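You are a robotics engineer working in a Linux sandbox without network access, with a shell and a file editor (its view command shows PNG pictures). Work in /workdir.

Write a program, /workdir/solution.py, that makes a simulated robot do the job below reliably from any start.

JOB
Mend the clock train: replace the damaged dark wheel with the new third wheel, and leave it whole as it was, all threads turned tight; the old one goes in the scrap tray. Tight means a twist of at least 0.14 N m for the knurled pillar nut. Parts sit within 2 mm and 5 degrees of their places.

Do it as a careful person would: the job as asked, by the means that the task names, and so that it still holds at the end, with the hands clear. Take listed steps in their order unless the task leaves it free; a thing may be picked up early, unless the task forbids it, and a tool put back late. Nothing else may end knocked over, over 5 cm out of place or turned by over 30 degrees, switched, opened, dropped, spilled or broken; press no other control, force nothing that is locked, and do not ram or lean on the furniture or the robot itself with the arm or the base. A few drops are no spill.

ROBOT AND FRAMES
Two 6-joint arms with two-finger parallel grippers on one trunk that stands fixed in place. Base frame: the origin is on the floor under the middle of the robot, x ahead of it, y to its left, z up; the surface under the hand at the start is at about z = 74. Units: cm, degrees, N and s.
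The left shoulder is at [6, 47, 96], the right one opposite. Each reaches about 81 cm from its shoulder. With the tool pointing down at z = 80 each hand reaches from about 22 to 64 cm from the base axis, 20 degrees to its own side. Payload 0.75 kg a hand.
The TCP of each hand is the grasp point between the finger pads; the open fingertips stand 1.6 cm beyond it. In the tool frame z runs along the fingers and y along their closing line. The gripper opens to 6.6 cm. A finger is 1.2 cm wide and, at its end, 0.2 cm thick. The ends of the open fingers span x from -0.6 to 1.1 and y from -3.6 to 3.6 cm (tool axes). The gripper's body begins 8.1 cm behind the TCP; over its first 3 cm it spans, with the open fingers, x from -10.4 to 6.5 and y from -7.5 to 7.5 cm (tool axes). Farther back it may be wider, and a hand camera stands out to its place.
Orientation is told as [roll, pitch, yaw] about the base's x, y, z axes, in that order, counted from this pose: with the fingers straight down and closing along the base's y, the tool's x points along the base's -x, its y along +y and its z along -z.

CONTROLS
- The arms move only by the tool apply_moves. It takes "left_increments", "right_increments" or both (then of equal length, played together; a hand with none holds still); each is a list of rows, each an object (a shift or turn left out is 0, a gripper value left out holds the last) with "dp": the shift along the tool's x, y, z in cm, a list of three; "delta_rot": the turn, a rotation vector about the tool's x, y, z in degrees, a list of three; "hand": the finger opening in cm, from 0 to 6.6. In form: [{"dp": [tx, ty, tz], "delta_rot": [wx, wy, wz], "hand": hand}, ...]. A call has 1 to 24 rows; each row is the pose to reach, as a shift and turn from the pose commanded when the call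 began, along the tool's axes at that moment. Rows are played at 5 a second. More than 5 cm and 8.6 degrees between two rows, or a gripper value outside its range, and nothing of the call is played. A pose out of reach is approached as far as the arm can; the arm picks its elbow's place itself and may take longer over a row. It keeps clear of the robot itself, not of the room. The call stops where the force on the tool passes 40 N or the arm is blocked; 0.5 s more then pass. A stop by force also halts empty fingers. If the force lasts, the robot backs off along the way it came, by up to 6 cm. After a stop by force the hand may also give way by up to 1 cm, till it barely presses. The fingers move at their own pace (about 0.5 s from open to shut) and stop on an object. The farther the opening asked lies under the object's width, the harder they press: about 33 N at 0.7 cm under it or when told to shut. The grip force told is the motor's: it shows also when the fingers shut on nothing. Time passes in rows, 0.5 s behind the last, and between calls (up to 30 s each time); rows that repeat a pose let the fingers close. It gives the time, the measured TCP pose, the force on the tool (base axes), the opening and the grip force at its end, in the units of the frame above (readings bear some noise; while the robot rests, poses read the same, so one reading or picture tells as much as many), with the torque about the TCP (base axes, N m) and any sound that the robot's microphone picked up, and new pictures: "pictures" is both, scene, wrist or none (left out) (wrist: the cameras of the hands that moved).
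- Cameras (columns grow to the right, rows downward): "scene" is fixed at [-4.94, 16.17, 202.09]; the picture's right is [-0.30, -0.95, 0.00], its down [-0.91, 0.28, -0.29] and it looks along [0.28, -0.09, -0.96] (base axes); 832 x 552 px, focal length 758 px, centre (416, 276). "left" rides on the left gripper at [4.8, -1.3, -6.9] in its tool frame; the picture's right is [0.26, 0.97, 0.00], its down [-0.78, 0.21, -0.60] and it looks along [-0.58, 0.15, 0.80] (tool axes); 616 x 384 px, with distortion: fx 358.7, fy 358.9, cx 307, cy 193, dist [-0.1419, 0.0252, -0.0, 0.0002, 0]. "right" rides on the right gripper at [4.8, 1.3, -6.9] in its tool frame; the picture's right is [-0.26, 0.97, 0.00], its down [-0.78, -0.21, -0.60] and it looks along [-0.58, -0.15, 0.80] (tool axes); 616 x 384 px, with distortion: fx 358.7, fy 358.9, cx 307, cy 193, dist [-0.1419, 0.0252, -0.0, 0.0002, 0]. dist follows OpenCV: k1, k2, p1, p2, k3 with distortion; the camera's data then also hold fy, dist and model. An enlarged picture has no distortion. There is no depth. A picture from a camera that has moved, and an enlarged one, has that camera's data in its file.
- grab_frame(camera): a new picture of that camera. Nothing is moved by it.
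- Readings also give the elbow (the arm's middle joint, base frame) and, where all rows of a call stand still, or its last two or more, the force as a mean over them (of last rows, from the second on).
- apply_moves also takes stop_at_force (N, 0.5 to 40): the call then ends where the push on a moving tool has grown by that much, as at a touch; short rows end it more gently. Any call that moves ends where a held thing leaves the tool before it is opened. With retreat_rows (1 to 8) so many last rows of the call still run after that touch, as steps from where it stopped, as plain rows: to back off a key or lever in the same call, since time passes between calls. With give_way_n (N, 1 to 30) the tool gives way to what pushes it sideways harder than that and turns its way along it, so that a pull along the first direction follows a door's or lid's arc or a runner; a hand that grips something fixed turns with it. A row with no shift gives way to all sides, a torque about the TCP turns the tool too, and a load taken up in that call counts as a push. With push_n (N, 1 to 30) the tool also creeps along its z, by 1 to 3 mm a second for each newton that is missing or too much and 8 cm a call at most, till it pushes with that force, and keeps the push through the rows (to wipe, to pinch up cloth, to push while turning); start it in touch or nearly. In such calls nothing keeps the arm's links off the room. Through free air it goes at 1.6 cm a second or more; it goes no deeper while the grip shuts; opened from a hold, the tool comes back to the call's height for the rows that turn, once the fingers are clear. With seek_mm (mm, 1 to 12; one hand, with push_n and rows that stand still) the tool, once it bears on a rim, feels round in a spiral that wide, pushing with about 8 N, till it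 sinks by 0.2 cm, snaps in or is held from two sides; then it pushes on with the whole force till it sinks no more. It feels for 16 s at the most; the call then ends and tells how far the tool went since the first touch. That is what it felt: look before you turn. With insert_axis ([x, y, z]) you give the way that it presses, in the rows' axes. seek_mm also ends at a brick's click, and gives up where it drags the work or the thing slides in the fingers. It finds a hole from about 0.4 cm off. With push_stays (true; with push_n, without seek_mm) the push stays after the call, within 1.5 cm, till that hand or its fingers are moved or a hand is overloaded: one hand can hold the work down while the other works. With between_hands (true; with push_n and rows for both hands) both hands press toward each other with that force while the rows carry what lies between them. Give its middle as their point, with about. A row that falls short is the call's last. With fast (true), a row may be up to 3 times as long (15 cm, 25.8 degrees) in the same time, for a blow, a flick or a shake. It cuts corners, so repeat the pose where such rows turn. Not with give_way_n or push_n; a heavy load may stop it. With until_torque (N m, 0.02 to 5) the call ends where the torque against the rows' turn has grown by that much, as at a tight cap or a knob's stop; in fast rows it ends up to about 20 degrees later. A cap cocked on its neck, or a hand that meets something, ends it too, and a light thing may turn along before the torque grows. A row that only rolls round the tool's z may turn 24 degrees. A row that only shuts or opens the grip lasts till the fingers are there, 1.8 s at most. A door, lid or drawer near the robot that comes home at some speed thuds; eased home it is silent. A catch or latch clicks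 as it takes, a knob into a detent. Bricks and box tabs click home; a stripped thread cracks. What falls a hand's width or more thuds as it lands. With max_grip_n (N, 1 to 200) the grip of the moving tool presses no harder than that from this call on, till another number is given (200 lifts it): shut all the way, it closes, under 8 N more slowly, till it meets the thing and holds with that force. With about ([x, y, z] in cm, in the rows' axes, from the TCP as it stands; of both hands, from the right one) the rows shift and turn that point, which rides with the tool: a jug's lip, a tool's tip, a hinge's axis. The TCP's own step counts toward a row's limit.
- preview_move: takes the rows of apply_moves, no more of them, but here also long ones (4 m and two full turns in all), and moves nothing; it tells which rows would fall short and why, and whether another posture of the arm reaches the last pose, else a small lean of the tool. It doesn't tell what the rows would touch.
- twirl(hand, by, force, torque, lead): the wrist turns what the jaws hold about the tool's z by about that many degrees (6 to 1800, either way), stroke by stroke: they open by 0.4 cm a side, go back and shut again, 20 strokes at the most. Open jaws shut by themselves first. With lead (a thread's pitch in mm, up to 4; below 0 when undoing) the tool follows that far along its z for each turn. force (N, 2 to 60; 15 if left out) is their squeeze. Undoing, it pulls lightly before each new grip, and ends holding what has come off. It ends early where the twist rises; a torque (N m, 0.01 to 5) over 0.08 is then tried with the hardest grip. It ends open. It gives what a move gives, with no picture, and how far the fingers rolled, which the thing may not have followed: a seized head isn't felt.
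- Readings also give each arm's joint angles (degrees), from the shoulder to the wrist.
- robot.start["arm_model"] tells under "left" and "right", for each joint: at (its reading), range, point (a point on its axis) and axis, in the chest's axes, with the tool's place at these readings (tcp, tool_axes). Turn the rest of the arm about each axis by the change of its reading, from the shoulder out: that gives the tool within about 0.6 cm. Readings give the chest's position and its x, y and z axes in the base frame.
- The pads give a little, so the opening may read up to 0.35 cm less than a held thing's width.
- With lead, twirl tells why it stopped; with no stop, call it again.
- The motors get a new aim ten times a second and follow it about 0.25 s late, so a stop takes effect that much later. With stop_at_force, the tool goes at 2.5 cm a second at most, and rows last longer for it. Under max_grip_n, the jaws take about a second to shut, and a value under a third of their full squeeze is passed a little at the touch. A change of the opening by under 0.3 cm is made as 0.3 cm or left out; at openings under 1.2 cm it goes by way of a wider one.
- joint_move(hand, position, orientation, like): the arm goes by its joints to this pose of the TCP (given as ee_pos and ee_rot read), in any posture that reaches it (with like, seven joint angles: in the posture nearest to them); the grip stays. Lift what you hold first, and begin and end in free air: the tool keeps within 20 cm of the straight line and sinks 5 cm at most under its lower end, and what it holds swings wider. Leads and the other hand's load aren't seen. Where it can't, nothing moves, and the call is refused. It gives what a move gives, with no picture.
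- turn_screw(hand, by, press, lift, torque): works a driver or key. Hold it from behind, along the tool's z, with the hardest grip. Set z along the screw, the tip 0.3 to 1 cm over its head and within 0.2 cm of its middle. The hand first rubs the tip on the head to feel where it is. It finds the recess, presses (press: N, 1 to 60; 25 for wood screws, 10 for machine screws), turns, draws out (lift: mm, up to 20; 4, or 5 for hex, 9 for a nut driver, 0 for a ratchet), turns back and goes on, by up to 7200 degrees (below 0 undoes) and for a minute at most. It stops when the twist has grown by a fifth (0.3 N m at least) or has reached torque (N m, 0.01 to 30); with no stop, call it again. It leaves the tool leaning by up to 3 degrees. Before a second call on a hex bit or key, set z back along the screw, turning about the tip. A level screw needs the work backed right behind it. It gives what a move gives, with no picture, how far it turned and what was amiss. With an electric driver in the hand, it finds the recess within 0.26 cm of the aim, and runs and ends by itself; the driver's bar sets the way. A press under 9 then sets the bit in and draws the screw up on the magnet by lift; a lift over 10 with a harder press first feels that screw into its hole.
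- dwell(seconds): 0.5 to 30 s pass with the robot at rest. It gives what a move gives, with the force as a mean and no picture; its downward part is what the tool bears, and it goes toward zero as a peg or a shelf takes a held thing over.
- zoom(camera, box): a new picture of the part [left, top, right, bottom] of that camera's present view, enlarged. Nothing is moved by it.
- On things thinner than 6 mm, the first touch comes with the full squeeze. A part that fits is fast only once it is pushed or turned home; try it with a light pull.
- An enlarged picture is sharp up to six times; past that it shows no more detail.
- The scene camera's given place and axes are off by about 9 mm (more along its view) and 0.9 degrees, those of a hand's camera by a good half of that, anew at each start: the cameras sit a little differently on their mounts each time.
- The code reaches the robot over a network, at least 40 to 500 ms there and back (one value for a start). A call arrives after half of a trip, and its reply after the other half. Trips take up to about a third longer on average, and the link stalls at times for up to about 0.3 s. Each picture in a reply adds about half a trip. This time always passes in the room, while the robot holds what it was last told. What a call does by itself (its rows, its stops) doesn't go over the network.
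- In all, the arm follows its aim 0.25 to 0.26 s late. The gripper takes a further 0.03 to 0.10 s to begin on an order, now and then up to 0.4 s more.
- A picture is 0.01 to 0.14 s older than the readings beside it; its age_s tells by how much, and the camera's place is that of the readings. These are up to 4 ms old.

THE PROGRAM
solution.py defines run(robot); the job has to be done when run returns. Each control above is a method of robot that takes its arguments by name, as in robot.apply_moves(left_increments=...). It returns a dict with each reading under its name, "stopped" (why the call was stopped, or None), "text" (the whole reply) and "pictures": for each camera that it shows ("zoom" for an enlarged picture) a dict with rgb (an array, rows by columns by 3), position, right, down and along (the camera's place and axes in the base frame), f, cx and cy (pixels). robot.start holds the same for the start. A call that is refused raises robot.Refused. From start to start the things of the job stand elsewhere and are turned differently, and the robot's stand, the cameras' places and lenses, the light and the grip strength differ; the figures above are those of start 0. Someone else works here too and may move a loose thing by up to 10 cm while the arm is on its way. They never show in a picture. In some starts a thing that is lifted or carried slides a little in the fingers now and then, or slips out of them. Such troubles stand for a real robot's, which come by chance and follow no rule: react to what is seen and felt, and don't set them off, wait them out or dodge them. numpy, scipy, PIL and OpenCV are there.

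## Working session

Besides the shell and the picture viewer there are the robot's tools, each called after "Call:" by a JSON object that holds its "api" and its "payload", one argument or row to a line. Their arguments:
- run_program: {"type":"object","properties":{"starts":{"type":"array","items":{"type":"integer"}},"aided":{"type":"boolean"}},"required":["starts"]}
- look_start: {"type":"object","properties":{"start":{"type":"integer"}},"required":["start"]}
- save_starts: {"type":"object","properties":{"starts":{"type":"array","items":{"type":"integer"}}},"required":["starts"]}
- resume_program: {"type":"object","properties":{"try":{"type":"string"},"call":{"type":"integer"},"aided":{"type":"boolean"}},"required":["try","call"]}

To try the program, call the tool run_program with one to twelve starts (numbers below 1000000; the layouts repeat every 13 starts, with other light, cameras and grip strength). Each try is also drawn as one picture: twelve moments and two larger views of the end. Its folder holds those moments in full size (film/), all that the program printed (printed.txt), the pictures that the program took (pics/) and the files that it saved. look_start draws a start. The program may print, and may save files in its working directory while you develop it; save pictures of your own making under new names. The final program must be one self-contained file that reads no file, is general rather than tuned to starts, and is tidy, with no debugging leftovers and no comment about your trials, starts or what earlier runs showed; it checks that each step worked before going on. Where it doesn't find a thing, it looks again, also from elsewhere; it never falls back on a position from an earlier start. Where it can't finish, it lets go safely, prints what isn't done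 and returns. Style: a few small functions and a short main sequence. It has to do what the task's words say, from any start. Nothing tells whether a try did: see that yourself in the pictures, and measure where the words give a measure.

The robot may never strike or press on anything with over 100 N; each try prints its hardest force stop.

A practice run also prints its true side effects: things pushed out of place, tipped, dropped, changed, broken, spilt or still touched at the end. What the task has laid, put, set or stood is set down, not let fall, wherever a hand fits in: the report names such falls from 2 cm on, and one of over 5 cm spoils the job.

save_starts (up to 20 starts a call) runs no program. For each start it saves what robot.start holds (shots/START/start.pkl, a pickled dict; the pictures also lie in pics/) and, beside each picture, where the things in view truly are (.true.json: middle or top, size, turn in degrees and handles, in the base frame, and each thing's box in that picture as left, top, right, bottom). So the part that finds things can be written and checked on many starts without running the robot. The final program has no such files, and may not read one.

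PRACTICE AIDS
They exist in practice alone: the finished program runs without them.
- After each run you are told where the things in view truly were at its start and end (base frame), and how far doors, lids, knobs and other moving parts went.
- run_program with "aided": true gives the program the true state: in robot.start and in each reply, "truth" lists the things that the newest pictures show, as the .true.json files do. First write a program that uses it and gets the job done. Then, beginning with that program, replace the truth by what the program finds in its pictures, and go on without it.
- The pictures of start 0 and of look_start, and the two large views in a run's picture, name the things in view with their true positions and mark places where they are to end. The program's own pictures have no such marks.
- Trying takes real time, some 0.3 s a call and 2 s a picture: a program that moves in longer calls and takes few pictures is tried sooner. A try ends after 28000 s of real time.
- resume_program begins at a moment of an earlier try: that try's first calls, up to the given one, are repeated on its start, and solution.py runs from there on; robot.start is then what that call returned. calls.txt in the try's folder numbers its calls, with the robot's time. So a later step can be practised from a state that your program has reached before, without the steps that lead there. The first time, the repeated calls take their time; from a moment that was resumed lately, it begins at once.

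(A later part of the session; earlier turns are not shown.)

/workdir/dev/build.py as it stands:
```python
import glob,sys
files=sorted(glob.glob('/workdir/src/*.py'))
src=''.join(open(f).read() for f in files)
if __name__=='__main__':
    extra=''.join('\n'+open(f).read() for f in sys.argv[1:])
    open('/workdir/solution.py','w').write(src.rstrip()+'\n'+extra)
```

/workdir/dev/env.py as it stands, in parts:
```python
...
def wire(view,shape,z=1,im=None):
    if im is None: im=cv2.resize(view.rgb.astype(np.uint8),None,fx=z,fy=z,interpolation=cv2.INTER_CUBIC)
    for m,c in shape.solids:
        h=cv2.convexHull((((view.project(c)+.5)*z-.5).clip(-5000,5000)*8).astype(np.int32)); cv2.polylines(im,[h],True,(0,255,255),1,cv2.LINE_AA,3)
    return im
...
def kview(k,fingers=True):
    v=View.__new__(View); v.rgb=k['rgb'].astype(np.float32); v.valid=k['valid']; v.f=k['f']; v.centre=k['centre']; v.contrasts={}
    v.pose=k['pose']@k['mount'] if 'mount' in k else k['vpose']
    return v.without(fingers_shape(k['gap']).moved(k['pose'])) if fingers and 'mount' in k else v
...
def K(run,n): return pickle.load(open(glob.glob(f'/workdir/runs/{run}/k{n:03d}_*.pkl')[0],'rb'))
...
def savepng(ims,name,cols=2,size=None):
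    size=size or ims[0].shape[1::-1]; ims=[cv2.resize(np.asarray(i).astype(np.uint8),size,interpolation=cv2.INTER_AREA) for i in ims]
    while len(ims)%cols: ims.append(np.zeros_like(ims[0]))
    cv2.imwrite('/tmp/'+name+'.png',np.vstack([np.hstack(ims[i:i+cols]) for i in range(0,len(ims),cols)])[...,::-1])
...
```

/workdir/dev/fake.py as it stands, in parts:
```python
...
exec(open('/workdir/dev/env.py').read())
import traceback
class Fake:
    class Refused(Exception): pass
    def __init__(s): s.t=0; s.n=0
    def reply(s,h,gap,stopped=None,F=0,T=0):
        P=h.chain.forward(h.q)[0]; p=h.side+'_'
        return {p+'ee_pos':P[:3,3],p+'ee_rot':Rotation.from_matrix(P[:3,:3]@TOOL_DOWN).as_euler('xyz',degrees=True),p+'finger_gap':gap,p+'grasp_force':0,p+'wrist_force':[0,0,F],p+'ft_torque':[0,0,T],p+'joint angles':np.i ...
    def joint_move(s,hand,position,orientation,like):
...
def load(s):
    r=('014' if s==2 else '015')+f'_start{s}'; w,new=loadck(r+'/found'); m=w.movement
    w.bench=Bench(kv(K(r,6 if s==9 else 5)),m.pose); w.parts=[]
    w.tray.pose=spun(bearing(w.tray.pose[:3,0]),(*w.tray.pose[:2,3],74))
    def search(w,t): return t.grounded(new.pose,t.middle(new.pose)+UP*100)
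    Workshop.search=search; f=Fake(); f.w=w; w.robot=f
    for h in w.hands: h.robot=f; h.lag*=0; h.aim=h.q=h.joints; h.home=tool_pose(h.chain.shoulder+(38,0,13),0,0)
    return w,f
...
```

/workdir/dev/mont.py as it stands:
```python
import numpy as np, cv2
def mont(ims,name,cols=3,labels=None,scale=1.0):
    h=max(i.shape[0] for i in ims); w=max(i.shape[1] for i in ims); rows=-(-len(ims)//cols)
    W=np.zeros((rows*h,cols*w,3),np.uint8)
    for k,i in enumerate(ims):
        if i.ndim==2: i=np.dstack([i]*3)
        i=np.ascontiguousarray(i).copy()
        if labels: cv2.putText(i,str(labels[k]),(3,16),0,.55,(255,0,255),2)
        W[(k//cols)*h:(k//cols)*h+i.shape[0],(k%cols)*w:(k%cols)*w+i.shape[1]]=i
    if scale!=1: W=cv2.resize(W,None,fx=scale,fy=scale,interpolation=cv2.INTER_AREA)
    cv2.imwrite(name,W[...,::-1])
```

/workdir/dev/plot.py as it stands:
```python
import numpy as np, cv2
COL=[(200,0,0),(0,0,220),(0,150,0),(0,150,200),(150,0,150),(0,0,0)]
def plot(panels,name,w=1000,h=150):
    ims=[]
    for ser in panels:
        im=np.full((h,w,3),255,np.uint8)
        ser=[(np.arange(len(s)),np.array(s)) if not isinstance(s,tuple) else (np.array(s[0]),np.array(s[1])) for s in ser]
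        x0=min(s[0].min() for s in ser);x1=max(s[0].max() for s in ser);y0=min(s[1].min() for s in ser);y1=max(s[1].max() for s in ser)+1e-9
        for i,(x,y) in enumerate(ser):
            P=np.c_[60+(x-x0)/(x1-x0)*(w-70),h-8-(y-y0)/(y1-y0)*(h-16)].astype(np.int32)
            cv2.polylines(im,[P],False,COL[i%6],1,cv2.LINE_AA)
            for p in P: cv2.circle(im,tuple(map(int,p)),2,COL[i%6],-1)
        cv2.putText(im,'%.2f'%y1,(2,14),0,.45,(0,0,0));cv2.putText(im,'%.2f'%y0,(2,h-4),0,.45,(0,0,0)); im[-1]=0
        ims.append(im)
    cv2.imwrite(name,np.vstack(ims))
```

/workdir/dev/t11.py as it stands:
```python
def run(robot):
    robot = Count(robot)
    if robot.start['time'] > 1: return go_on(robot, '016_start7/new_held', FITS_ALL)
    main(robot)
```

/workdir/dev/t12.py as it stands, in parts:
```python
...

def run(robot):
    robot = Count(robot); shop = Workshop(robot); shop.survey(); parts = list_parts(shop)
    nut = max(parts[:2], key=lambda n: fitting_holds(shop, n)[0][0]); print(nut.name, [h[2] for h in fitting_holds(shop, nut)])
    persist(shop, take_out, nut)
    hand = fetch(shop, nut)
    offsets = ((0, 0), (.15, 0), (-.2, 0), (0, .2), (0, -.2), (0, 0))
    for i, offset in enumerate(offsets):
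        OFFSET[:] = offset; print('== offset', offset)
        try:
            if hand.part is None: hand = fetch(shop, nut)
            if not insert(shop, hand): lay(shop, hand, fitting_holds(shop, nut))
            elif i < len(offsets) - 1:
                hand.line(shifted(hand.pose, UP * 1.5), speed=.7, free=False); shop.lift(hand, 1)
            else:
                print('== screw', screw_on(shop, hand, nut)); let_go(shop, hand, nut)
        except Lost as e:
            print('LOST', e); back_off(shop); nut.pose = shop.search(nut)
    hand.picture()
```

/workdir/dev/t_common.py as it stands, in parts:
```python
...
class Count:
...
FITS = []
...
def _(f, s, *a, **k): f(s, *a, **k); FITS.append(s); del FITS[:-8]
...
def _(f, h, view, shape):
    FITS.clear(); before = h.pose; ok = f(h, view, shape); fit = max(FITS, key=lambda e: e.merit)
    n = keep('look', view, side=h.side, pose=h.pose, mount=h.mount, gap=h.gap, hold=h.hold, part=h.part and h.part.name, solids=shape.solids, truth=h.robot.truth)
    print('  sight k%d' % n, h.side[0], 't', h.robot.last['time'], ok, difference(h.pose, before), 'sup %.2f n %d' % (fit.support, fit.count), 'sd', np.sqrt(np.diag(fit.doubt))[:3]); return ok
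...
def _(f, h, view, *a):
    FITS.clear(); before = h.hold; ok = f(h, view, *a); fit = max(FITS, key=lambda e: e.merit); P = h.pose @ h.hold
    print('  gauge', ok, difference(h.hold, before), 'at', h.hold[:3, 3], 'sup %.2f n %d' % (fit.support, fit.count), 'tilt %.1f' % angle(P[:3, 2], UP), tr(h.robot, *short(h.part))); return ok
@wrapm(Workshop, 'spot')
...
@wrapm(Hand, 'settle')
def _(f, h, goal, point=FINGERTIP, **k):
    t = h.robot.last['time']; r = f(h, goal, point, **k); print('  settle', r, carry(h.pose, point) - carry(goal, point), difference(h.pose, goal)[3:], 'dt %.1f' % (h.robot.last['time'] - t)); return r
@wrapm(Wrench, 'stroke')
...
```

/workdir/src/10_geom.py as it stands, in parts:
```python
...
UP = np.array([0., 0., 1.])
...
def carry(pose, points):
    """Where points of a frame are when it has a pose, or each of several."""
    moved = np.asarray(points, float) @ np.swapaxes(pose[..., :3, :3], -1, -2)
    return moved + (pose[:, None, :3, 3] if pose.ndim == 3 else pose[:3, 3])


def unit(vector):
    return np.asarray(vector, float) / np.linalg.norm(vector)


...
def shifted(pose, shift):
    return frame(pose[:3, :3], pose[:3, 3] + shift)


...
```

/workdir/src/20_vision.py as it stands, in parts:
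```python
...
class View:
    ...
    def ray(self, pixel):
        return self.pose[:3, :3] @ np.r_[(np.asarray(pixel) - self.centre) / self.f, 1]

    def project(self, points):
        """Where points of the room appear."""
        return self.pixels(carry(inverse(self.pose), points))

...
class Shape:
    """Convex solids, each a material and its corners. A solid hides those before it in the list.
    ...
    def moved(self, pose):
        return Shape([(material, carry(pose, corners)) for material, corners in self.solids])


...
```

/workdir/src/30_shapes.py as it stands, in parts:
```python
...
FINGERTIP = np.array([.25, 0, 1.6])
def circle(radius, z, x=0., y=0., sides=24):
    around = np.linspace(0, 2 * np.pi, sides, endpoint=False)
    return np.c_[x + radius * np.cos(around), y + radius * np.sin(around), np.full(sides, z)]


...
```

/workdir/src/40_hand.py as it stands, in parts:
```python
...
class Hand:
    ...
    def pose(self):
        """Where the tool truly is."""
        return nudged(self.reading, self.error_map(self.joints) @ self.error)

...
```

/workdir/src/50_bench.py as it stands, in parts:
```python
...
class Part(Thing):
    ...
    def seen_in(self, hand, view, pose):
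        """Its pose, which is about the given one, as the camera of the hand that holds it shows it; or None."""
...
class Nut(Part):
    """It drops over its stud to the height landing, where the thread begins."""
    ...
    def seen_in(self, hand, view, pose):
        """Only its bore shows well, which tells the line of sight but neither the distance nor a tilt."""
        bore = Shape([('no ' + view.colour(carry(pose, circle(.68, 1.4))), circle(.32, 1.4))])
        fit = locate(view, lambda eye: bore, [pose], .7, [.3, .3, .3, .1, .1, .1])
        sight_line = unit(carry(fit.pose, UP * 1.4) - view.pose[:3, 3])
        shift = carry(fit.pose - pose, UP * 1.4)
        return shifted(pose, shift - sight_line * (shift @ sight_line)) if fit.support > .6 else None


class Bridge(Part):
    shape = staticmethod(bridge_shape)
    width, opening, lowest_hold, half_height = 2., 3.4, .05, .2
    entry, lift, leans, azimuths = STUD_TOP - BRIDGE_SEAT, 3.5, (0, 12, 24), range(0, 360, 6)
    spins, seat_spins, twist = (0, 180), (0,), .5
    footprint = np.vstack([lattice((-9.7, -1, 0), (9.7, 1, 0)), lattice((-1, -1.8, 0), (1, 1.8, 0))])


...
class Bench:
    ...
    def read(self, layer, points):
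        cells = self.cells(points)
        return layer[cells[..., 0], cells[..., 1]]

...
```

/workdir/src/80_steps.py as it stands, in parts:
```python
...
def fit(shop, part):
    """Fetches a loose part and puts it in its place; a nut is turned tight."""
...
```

```bash
cd /workdir; grep -h "pull" runs/021_start*/printed.txt; python3 - <<'EOF'
p='/workdir/dev/t_common.py'; s=open(p).read()
s=s.replace("def _(f, h, goal, point=FINGERTIP, **k):\n    t = h.robot.last['time']; r = f(h, goal, point, **k)","def _(f, h, goal, point=FINGERTIP, *a, **k):\n    t = h.robot.last['time']; r = f(h, goal, point, *a, **k)")
s+='''
def logged(test):
    def run(robot):
        import traceback, sys
        with open('log.txt', 'w', buffering=1) as f, contextlib.redirect_stdout(f):
            try: test(Count(robot))
            except Exception: traceback.print_exc(file=f); print('CRASH')
        print(*[l[:150] for l in open('log.txt') if l.startswith(('CRASH', 'Stopped', 'Trying', 'LOST'))])
    return run
'''
open(p,'w').write(s)
p='/workdir/dev/t12.py'; s=open(p).read()
s=s.replace("def run(robot):\n    robot = Count(robot); ","@logged\ndef run(robot):\n    ")
open(p,'w').write(s)
open('/workdir/dev/t11.py','w').write("run = logged(main)\n")
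p='/workdir/dev/fake.py'; s=open(p).read()
s=s.replace("import traceback\n","""import traceback,os
DEV=[a for a in sys.argv[1:] if not a.isdigit()]; sys.argv=[a for a in sys.argv if a not in DEV]
if DEV:
    os.chdir('/tmp'); exec(open('/workdir/dev/t_common.py').read()+open('/workdir/dev/'+DEV[0]+'.py').read()); keep=lambda *a,**k:0; checkpoint=lambda *a:None; Count0=Count; Count=lambda r:r.w.robot
""")
s=s.replace("def __init__(s): s.t=0; s.n=0","def __init__(s): s.t=0; s.n=0; s.start={'time':0}\n    def grab_frame(s,camera): return {'text':''}")
s=s.replace("        return {p+'ee_pos'","        return {'text':'','time':round(s.t,1),p+'ee_pos'")
s=s.replace("f.w=w; w.robot=f\n","f.w=w; w.robot=Count0(f) if DEV else f\n").replace("h.robot=f; h.lag*=0","h.robot=w.robot; h.lag*=0")
open(p,'w').write(s)
EOF
python3 dev/fake.py t12 2; tail -12 /tmp/log.txt | cut -c1-200; python3 dev/fake.py t11 5; tail -3 /tmp/log.txt | cut -c1-200
```

```text
   pull True ['0.81/-2N']
   pull False ['-0.00/-9N', '0.08/-17N', '0.06/-1N']
   pull True ['0.39/-2N', '0.90/-3N']
   pull True ['1.00/-3N']
   pull True ['0.55/-2N']
CRASH

2 sim 146 calls 73 cpu 3
   >> 
   >> 
   >> 
   >> 
Traceback (most recent call last):
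  File "<string>", line 118, in run
  File "<string>", line 132, in run
  File "/workdir/dev/fake.py", line 60, in persist
    t=w.robot.t; P0(w,step,p); out.append(f'{w.busy.side[0] if w.busy else "-"}{w.robot.t-t:.0f}')
                                                                                ~~~~~~~~~^~
TypeError: unsupported operand type(s) for -: 'function' and 'function'
CRASH
CRASH

5 sim 82 calls 28 cpu 3
                                                                                ~~~~~~~~~^~
TypeError: unsupported operand type(s) for -: 'function' and 'function'
CRASH
```

```bash
cd /workdir; cat > /tmp/g.py <<'EOF'
exec(open('/workdir/dev/env.py').read())
ims=[]
for r,n in [('021_start2',7),('021_start2',8),('021_start2',12),('021_start2',14),('021_start2',15),('020_start7',27),('021_start7',15),('021_start5',13)]:
    k=K(r,n); v=kview(k,False); P=k['pose']@k['hold'] if k['hold'] is not None else None
    if k['part'] is None: continue
    im=wire(v,Shape([(None,circle(.32,1.4)),(None,circle(1.04,1.4))]).moved(P),3)
    c=v.project(carry(P,UP*1.2))*3
    ims.append(cv2.getRectSubPix(im,(420,420),tuple(c.tolist())))
savepng(ims,'g',4)
EOF
python3 /tmp/g.py
```

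```text
(no output)
```

View /tmp/g.png

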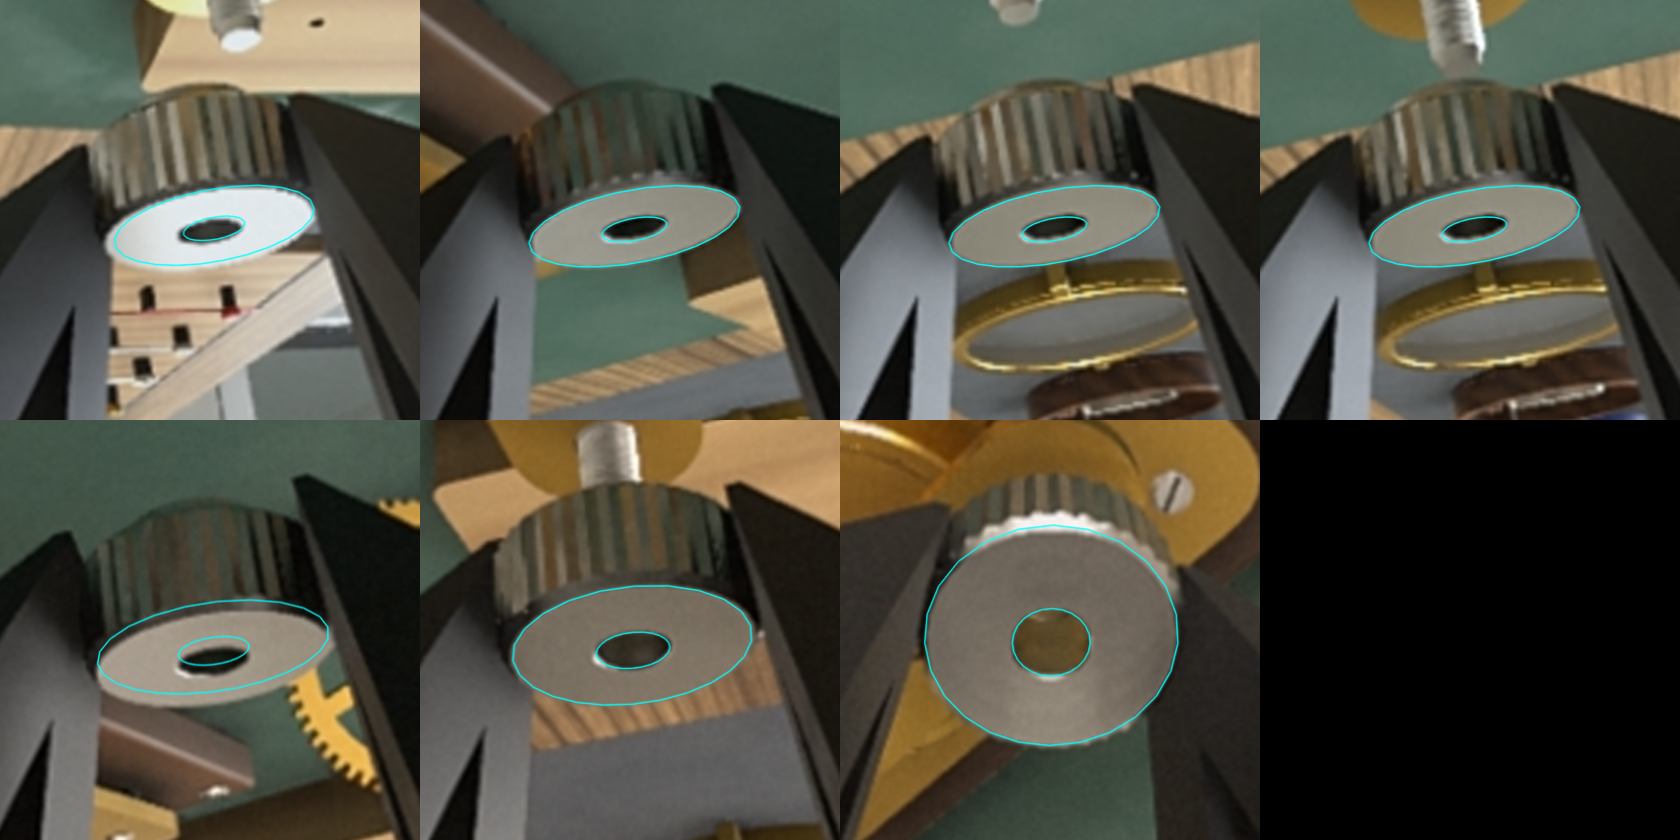

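```bash
cd /workdir; python3 - <<'EOF'
p='/workdir/src/50_bench.py'; s=open(p).read()
a=s.index('        """Only its bore shows well'); b=s.index("class Bridge")
s=s[:a]+'''        """Only its top shows well, which tells the line of sight but neither the distance nor a tilt."""
        colour, middle = view.colour(carry(pose, circle(.68, 1.4))), carry(pose, UP * 1.4)
        top = Shape([(colour, circle(1, 1.4)), ('no ' + colour, circle(.32, 1.4))]).moved(pose)
        slide, score = best_slide(view, top, view.project(top.points), 25, 1)
        eye = view.pose[:3, 3]
        seen = eye + unit(view.ray(view.project(middle) + slide)) * np.linalg.norm(middle - eye)
        return shifted(pose, seen - middle) if score > .2 else None


'''+s[b:]
open(p,'w').write(s)
p='/workdir/dev/fake.py'; s=open(p).read()
s=s.replace("t=w.robot.t; P0(w,step,p); out.append(f'{w.busy.side[0] if w.busy else \"-\"}{w.robot.t-t:.0f}')","t=f.t; P0(w,step,p); out.append(f'{w.busy.side[0] if w.busy else \"-\"}{f.t-t:.0f}')").replace("'text':''","'text':'time'")
open(p,'w').write(s)
p='/workdir/dev/t_common.py'; s=open(p).read()
s=s.replace("ok = f(h, view, *a); fit = max(FITS, key=lambda e: e.merit); P","ok = f(h, view, *a); fit = max(FITS, key=lambda e: e.merit) if FITS else None; P").replace("'at', h.hold[:3, 3], 'sup %.2f n %d' % (fit.support, fit.count), 'tilt","'at', h.hold[:3, 3], 'sup %.2f n %d' % (fit.support, fit.count) if fit else '', 'tilt")
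open(p,'w').write(s)
EOF
cat > /tmp/g.py <<'EOF'
exec(open('/workdir/dev/env.py').read())
ims=[]; B=best_slide; sc=[]
def best_slide(*a):
    r=B(*a); sc.append(r); return r
seen=set()
for f in sorted(glob.glob('/workdir/runs/0[12][8901]_start*/k*_look.pkl')):
    k=pickle.load(open(f,'rb'))
    if not k['part'] or 'nut' not in k['part']: continue
    key=(f.split('/')[3],tuple(np.round(k['hold'][:3,3]/.3)))
    if key in seen: continue
    seen.add(key)
    v=kview(k,False); P=k['pose']@k['hold']; Q=Nut.seen_in(None,None,v,P)
    im=wire(v,Shape([(None,circle(.32,1.4)),(None,circle(1.,1.4))]).moved(P if Q is None else Q),2)
    c=v.project(carry(P,UP*1.2))*2
    im=cv2.getRectSubPix(im,(240,240),tuple(c.tolist())); cv2.putText(im,'%s %.2f %s'%(f.split('/')[3][1:3]+f.split('/')[3][9:],sc[-1][1],sc[-1][0]),(2,14),0,.5,(255,255,0) if Q is not None else (255,0,0),1); ims.append(im)
print(len(ims)); savepng(ims[-40:],'g',8,(200,200))
EOF
python3 /tmp/g.py; python3 dev/fake.py t12 2; tail -5 /tmp/log.txt | cut -c1-200; python3 dev/fake.py t11 5; tail -3 /tmp/log.txt | cut -c1-200
```

```text
34

2 sim 414 calls 195 cpu 6 r146
   stroke t 408.0 turns 6.12 rise 0.00 before 0.00 after -0.02 [-0.  0.] F [0 0 0] Tz 0 2.0900000000000003 0 -0.05>-0.04
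  settle True [-0.02  0.    0.01] [ 0.01 -0.01  0.04] dt 0.0
   stroke t 411.0 turns 6.13 rise 0.00 before 0.01 after -0.01 [0.   0.01] F [0 0 0] Tz 0.31 2.0900000000000003 0 -0.02>-0.03
   tighten True []
== screw True

5 sim 525 calls 226 cpu 13 l82 r86 r19 r22 -28 l27 r33 r29 r96 r99
  settle True [-0. -0. -0.] [-0. -0. -0.] dt 0.0
   stroke t 517.3 turns 6.48 rise 0.00 before -0.00 after -0.00 [-0. -0.] F [0 0 0] Tz 0.31 2.0900000000000003 0 0.00>0.00
   tighten True []
```

View /tmp/g.png

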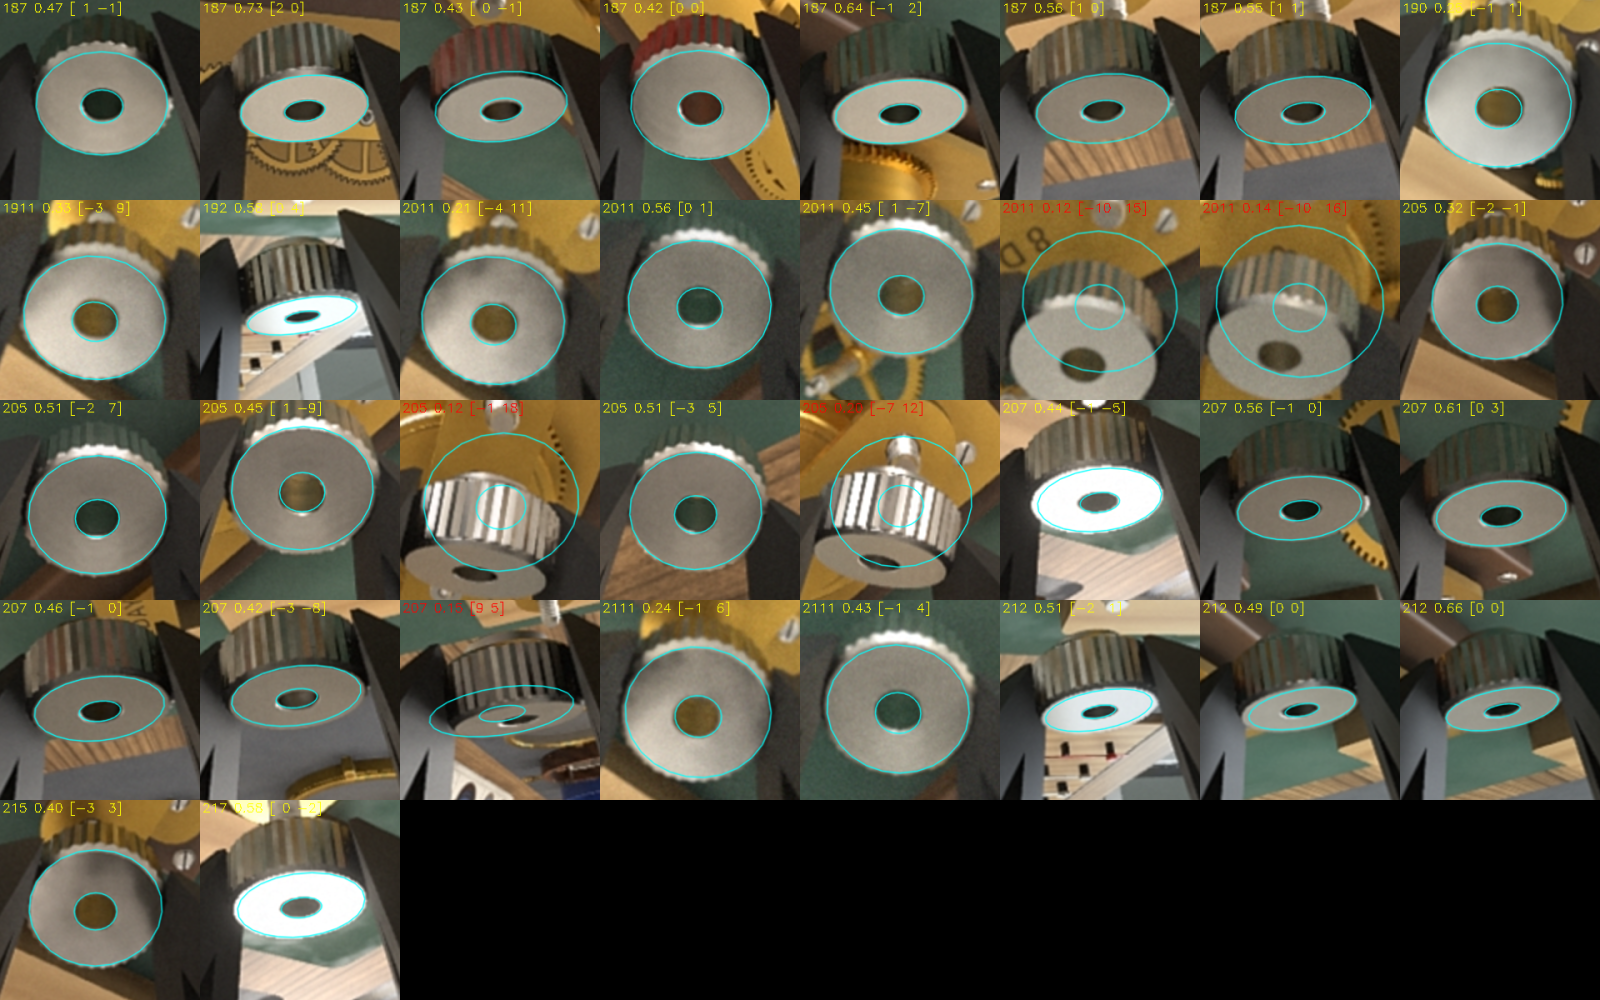

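```bash
cd /workdir; python3 dev/build.py dev/t_common.py dev/t12.py
```

```text
(no output)
```

Call:
{"api": "run_program", "payload": {
  "starts": [5,2,11,7],
  "aided": true
}}

```text
start 5: the program ran to its end; ended at 292 s after 144 calls; force stops 0; side effects: ct nut0 is still touched; picture: runs/022_start5/film.png
truly, at the start (base frame, cm): spring barrel middle [38.5, -1.8, 78.9], turned -90.0 degrees; centre wheel middle [38.5, -5.5, 78.9], turned -90.0 degrees; third wheel middle [33.7, 23.4, 75.7], turned 78.0 degrees; escape wheel middle [38.5, -11.6, 78.9], turned -90.0 degrees; train bridge middle [38.5, -6.0, 81.8], turned -90.0 degrees; knurled pillar nut middle [38.5, 2.7, 82.7], turned -90.0 degrees; knurled pillar nut middle [38.5, -14.7, 82.7], turned -90.0 degrees; damaged dark wheel middle [38.5, -8.8, 78.9], turned -90.0 degrees; scrap top [35.5, -26.5, 74.4], turned -90.0 degrees; wheel block middle [36.0, 13.0, 75.0], turned -90.0 degrees; scrap tray middle [35.5, -26.5, 75.2], turned -90.0 degrees; sweep hand middle [25.5, 33.5, 76.1], turned -90.0 degrees; long clock hand middle [25.9, 39.0, 76.0], turned -90.0 degrees; leaflet middle [65.5, -8.2, 87.3], turned -99.0 degrees; hands board middle [25.7, 43.0, 75.0], turned -90.0 degrees; short clock hand middle [25.0, 44.5, 76.0], turned -90.0 degrees
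truly, at the end (base frame, cm): spring barrel middle [38.5, -1.8, 78.9], turned -90.0 degrees; centre wheel middle [38.5, -5.5, 78.9], turned -90.0 degrees; third wheel middle [33.7, 23.4, 75.7], turned 78.0 degrees; escape wheel middle [38.5, -11.6, 78.9], turned -90.0 degrees; train bridge middle [38.5, -6.0, 81.8], turned -90.0 degrees; knurled pillar nut middle [38.6, 2.8, 83.8], turned -2.0 degrees; knurled pillar nut middle [38.5, -14.7, 82.7], turned -90.0 degrees; damaged dark wheel middle [38.5, -8.8, 78.9], turned -90.0 degrees; wheel block middle [36.0, 13.0, 75.0], turned -90.0 degrees; leaflet middle [65.5, -8.2, 87.3], turned -99.0 degrees; scrap tray middle [35.5, -26.5, 75.2], turned -90.0 degrees; sweep hand middle [25.5, 33.5, 76.1], turned -90.0 degrees; glazed clock bezel middle [42.0, 44.5, 74.7], turned -90.0 degrees; hour stud middle [27.9, 49.8, 76.1], turned -90.0 degrees; leaflet middle [66.4, 63.5, 87.3], turned -90.0 degrees; wooden clock case middle [42.9, 63.5, 75.1], turned -90.0 degrees
CRASH

start 2: the program ran to its end; ended at 564 s after 316 calls; force stops 0; side effects: none; picture: runs/022_start2/film.png
truly, at the start (base frame, cm): spring barrel middle [54.2, -7.3, 78.9], turned -135.0 degrees; centre wheel middle [51.6, -9.9, 78.9], turned -135.0 degrees; third wheel middle [50.6, 18.2, 75.7], turned 56.0 degrees; escape wheel middle [47.3, -14.2, 78.9], turned -135.0 degrees; train bridge middle [51.3, -10.3, 81.8], turned -135.0 degrees; knurled pillar nut middle [57.4, -4.1, 82.7], turned -135.0 degrees; knurled pillar nut middle [45.1, -16.4, 82.7], turned -135.0 degrees; damaged dark wheel middle [49.3, -12.2, 78.9], turned -135.0 degrees; scrap top [34.6, -22.6, 74.4], turned -135.0 degrees; scrap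 tray middle [34.6, -22.6, 75.2], turned -135.0 degrees; wheel block middle [55.6, 10.5, 75.0], turned -129.0 degrees; leaflet middle [72.5, -24.0, 87.3], turned -151.0 degrees
truly, at the end (base frame, cm): spring barrel middle [54.2, -7.3, 78.9], turned -135.0 degrees; centre wheel middle [51.6, -9.9, 78.9], turned -135.0 degrees; third wheel middle [50.6, 18.2, 75.7], turned 56.0 degrees; escape wheel middle [47.3, -14.2, 78.9], turned -135.0 degrees; train bridge middle [51.3, -10.3, 81.8], turned -135.0 degrees; knurled pillar nut middle [57.4, -4.1, 82.7], turned -123.0 degrees; knurled pillar nut middle [45.1, -16.4, 82.7], turned -135.0 degrees; damaged dark wheel middle [49.3, -12.2, 78.9], turned -135.0 degrees; scrap top [34.6, -22.6, 74.4], turned -135.0 degrees; wheel block middle [55.6, 10.5, 75.0], turned -129.0 degrees; leaflet middle [72.5, -24.0, 87.3], turned -151.0 degrees; scrap tray middle [34.6, -22.6, 75.2], turned -135.0 degrees; sweep hand middle [70.0, 26.9, 76.1], turned -135.0 degrees; long clock hand middle [74.1, 30.5, 76.0], turned -135.0 degrees; glazed clock bezel middle [89.4, 23.0, 74.7], turned -135.0 degrees

start 11: the program ran to its end; ended at 446 s after 179 calls; force stops 0; side effects: none; picture: runs/022_start11/film.png
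truly, at the start (base frame, cm): spring barrel middle [38.5, 8.2, 78.9], turned -90.0 degrees; centre wheel middle [38.5, 4.5, 78.9], turned -90.0 degrees; third wheel middle [43.9, 7.4, 76.9], turned 176.0 degrees; escape wheel middle [38.5, -1.6, 78.9], turned -90.0 degrees; train bridge middle [38.5, 4.0, 81.8], turned -90.0 degrees; knurled pillar nut middle [38.5, 12.7, 82.7], turned -90.0 degrees; knurled pillar nut middle [38.5, -4.7, 82.7], turned -90.0 degrees; damaged dark wheel middle [38.5, 1.3, 78.9], turned -90.0 degrees; scrap top [35.5, -16.5, 74.4], turned -90.0 degrees; wheel block middle [36.0, 23.0, 75.0], turned -90.0 degrees; scrap tray middle [35.5, -16.5, 75.2], turned -90.0 degrees; leaflet middle [62.0, 15.7, 87.3], turned -85.0 degrees; sweep hand middle [25.5, 43.5, 76.1], turned -90.0 degrees; long clock hand middle [25.8, 49.0, 76.0], turned -90.0 degrees
truly, at the end (base frame, cm): spring barrel middle [38.5, 8.2, 78.9], turned -90.0 degrees; centre wheel middle [38.5, 4.5, 78.9], turned -90.0 degrees; third wheel middle [43.9, 7.4, 76.9], turned 176.0 degrees; escape wheel middle [38.5, -1.6, 78.9], turned -90.0 degrees; train bridge middle [38.5, 4.0, 81.8], turned -90.0 degrees; knurled pillar nut middle [38.5, 12.7, 82.7], turned -25.0 degrees; knurled pillar nut middle [38.5, -4.7, 82.7], turned -90.0 degrees; damaged dark wheel middle [38.5, 1.3, 78.9], turned -90.0 degrees; scrap top [35.5, -16.5, 74.4], turned -90.0 degrees; wheel block middle [36.0, 23.0, 75.0], turned -90.0 degrees; leaflet middle [62.0, 15.7, 87.3], turned -85.0 degrees; scrap tray middle [35.5, -16.5, 75.2], turned -90.0 degrees; sweep hand middle [25.5, 43.5, 76.1], turned -90.0 degrees; long clock hand middle [25.8, 49.0, 76.0], turned -90.0 degrees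; glazed clock bezel middle [42.0, 54.5, 74.7], turned -90.0 degrees; hands board middle [25.7, 53.0, 75.0], turned -90.0 degrees
LOST the first pillar nut slipped out of the fingers

start 7: the program ran to its end; ended at 276 s after 142 calls; force stops 0; side effects: ct nut0 on the floor; picture: runs/022_start7/film.png
truly, at the start (base frame, cm): spring barrel middle [50.7, -10.8, 78.9], turned -135.0 degrees; centre wheel middle [48.1, -13.5, 78.9], turned -135.0 degrees; third wheel middle [42.4, -2.4, 75.7], turned -130.0 degrees; escape wheel middle [43.8, -17.8, 78.9], turned -135.0 degrees; train bridge middle [47.7, -13.8, 81.8], turned -135.0 degrees; knurled pillar nut middle [53.9, -7.6, 82.7], turned -135.0 degrees; knurled pillar nut middle [41.6, -19.9, 82.7], turned -135.0 degrees; damaged dark wheel middle [45.8, -15.8, 78.9], turned -135.0 degrees; scrap top [36.9, -27.3, 74.4], turned 47.0 degrees; scrap tray middle [36.9, -27.3, 75.2], turned 47.0 degrees; wheel block middle [59.4, 1.4, 75.0], turned -135.0 degrees; leaflet middle [73.2, -25.6, 87.3], turned -136.0 degrees; sweep hand middle [66.5, 23.3, 76.1], turned -135.0 degrees
truly, at the end (base frame, cm): spring barrel middle [50.7, -10.8, 78.9], turned -135.0 degrees; third wheel middle [48.3, -1.9, 75.7], turned 9.0 degrees; escape wheel middle [43.8, -17.8, 78.9], turned -135.0 degrees; train bridge middle [47.7, -13.8, 81.8], turned -135.0 degrees; knurled pillar nut middle [145.1, 105.7, 0.7], turned 59.0 degrees; knurled pillar nut middle [41.6, -19.9, 82.7], turned -135.0 degrees; damaged dark wheel middle [45.8, -15.8, 78.9], turned -135.0 degrees; scrap top [36.9, -27.3, 74.4], turned 47.0 degrees; wheel block middle [59.4, 1.4, 75.0], turned -135.0 degrees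; leaflet middle [73.2, -25.6, 87.3], turned -136.0 degrees; scrap tray middle [36.9, -27.3, 75.2], turned 47.0 degrees; sweep hand middle [66.5, 23.3, 76.1], turned -135.0 degrees; long clock hand middle [70.6, 27.0, 76.0], turned -135.0 degrees; glazed clock bezel middle [85.9, 19.4, 74.7], turned -135.0 degrees; hands board middle [73.3, 29.9, 75.0], turned -135.0 degrees
Trying again: the first pillar nut slipped out of the fingers.
 CRASH
```

```bash
cd /workdir; for s in 5 2 11 7; do echo "=== $s"; grep "SEEK\|touch \|^== \|pull\|LOST\|tighten\|gauge False" runs/022_start$s/log.txt | grep -v ">>" | cut -c1-170 | sed 's/, (38.5, -14.7, 82.7, -90.0, 0)//; s/, (38.5, -4.7, 82.7, -90.0, 0)//; s/, (41.6, -19.9, 82.7, -135.0, 0)//; s/, (45.1, -16.*//'; done
```

```text
=== 5
== take_out first pillar nut t 28.1 11:19
   pull True ['1.05/-1N']
== offset (0, 0)
 SEEK from [-0.12 -0.06  1.09] F [-0.3 -0.1  0.4] lag [ 0.32 -1.22  1.  ]
   touch [-0.14 -0.07  0.41] end [-1.11  0.05 -0.4 ] dt 10.8 stopped True F [5.4 8.3 1.4] [(38.0, 1.7, 83.0, -30.0, 45)]
== offset (0.15, 0)
 SEEK from [-0.13 -0.02  0.81] F [ 4.5  6.5 -0.4] lag [ 0.34 -2.45 -0.21]
   touch [ 0.05 -0.01  0.39] end [ 0.51  0.01 -0.25] dt 19.0 stopped True F [1.3 2.7 3.2] [(38.5, 2.7, 83.3, -2.0, 0)]
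== offset (-0.2, 0)
 SEEK from [-0.55  0.04  0.79] F [-2.9 -4.5 -1.8] lag [-0.32 -1.3  -0.87]
   touch [-0.13  0.02  1.03] end [0.17 0.07 0.55] dt 10.5 stopped True F [-2.8 -3.7  0.3] [(38.6, 2.8, 83.8, -2.0, 0)]
=== 2
== take_out first pillar nut t 24.8 11:19
   pull False ['0.00/-9N', '0.09/-13N', '0.07/-2N']
   pull False ['0.04/-16N', '0.01/-0N']
   pull True ['0.69/-2N']
== offset (0, 0)
 SEEK from [-0.18 -0.15  0.85] F [-0.8 -0.9  1. ] lag [ 0.33 -0.7  -0.44]
   touch [ 0.05 -0.    0.53] end [-0.01 -0.01  0.46] dt 18.7 stopped False F [ 0.6  0.8 -5. ] [(57.4, -4.1, 83.3, -106.0, 0)
== offset (0.15, 0)
 SEEK from [-0.07  0.    1.03] F [0.5 0.4 0.2] lag [ 0.01 -0.41 -0.76]
   touch [-0.06  0.    0.94] end [-0.07  0.02  0.56] dt 9.5 stopped True F [ 0.9  0.9 -1.4] [(57.4, -4.1, 83.3, -105.0, 0)
== offset (-0.2, 0)
 SEEK from [-0.38 -0.03  0.93] F [-1.8 -1.6  2.8] lag [ 0.11 -0.53 -0.45]
   touch [-0.07 -0.03  0.68] end [-0.12 -0.02  0.59] dt 19.1 stopped False F [-3.6 -3.   0.2] [(57.4, -4.1, 83.4, -105.0, 0)
== offset (0, 0.2)
 SEEK from [-0.13  0.21  0.91] F [0.4 0.9 3.5] lag [-0.44 -0.45 -0.14]
   touch [-0.04  0.2   0.9 ] end [-0.11 -0.02  0.53] dt 9.7 stopped True F [-3.7 -2.6 -0.9] [(57.4, -4.1, 83.3, -105.0, 0)
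== offset (0, -0.2)
 SEEK from [-0.12 -0.25  0.94] F [-1.2 -3.2  3.2] lag [ 0.37 -0.61 -0.15]
   touch [-0.06 -0.23  0.94] end [-0.27 -0.04  0.58] dt 9.5 stopped True F [-1.   0.6 -0.7] [(57.4, -4.1, 83.3, -105.0, 0)
== offset (0, 0)
 SEEK from [-0.09  0.08  1.14] F [0.5 0.1 0.9] lag [-0.25 -0.58 -0.  ]
   touch [0.11 0.05 1.01] end [-0.25 -0.05  0.63] dt 9.1 stopped True F [-0.5 -0.7  0.7] [(57.4, -4.1, 83.3, -105.0, 0)
   pull False ['-0.01/-10N', '-0.02/-0N']
   tighten True [(57.4, -4.1, 82.7, -123.0, 0)
== screw True
=== 11
== take_out first pillar nut t 30.2 11:19
   pull True ['0.73/-2N']
== offset (0, 0)
 SEEK from [-0.14  0.07  0.96] F [0.3 0.9 0. ] lag [ 0.15 -0.3  -0.94]
   touch [ 0.05 -0.02  0.51] end [ 0.14 -0.02  0.36] dt 18.9 stopped False F [-1.2  1.7  1.9] [(38.5, 12.7, 83.3, -16.0, 0)]
LOST the first pillar nut slipped out of the fingers
== offset (0.15, 0)
 SEEK from [-0.12  0.07  0.89] F [ 0.6 -1.   1. ] lag [-0.26 -0.54 -0.22]
   touch [-0.01 -0.04  0.44] end [ 0.12 -0.04  0.26] dt 17.6 stopped True F [ 0.7 -0.3 -0.6] [(38.5, 12.7, 83.3, -15.0, 0)]
== offset (-0.2, 0)
 SEEK from [-0.43 -0.01  1.  ] F [ 1.5 -0.3  1.1] lag [ 0.25 -0.56  0.02]
   touch [-0.35 -0.06  0.6 ] end [ 0.08 -0.06  0.21] dt 18.3 stopped True F [-0.4  0.6 -3.2] [(38.5, 12.7, 83.3, -14.0, 0)]
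== offset (0, 0.2)
 SEEK from [-0.12  0.17  0.92] F [ 1.1 -1.9  0.4] lag [-0.26 -0.66  0.05]
   touch [-0.05  0.17  0.58] end [ 0.11 -0.01  0.17] dt 16.9 stopped True F [-0.2  1.  -4.1] [(38.5, 12.7, 83.3, -14.0, 0)]
== offset (0, -0.2)
 SEEK from [-0.2  -0.13  1.02] F [ 0.5 -0.4  1.6] lag [ 0.29 -0.26 -0.25]
   touch [-0.18 -0.15  0.59] end [ 0.19 -0.03  0.16] dt 13.8 stopped True F [-2.2  2.  -1.2] [(38.5, 12.7, 83.3, -15.0, 0)]
== offset (0, 0)
 SEEK from [-0.11 -0.09  0.96] F [ 0.5 -1.   1. ] lag [ 0.01 -0.47  0.06]
   touch [-0.07 -0.1   0.52] end [ 0.1  -0.04  0.14] dt 11.0 stopped True F [-0.7  0.8 -0.2] [(38.5, 12.7, 83.3, -14.0, 0)]
   pull False ['0.06/-14N', '0.06/-2N']
   tighten True [(38.5, 12.7, 82.7, -25.0, 0)]
== screw True
=== 7
== take_out first pillar nut t 27.6 11:19
   pull True ['0.42/-2N', '0.89/-2N']
```

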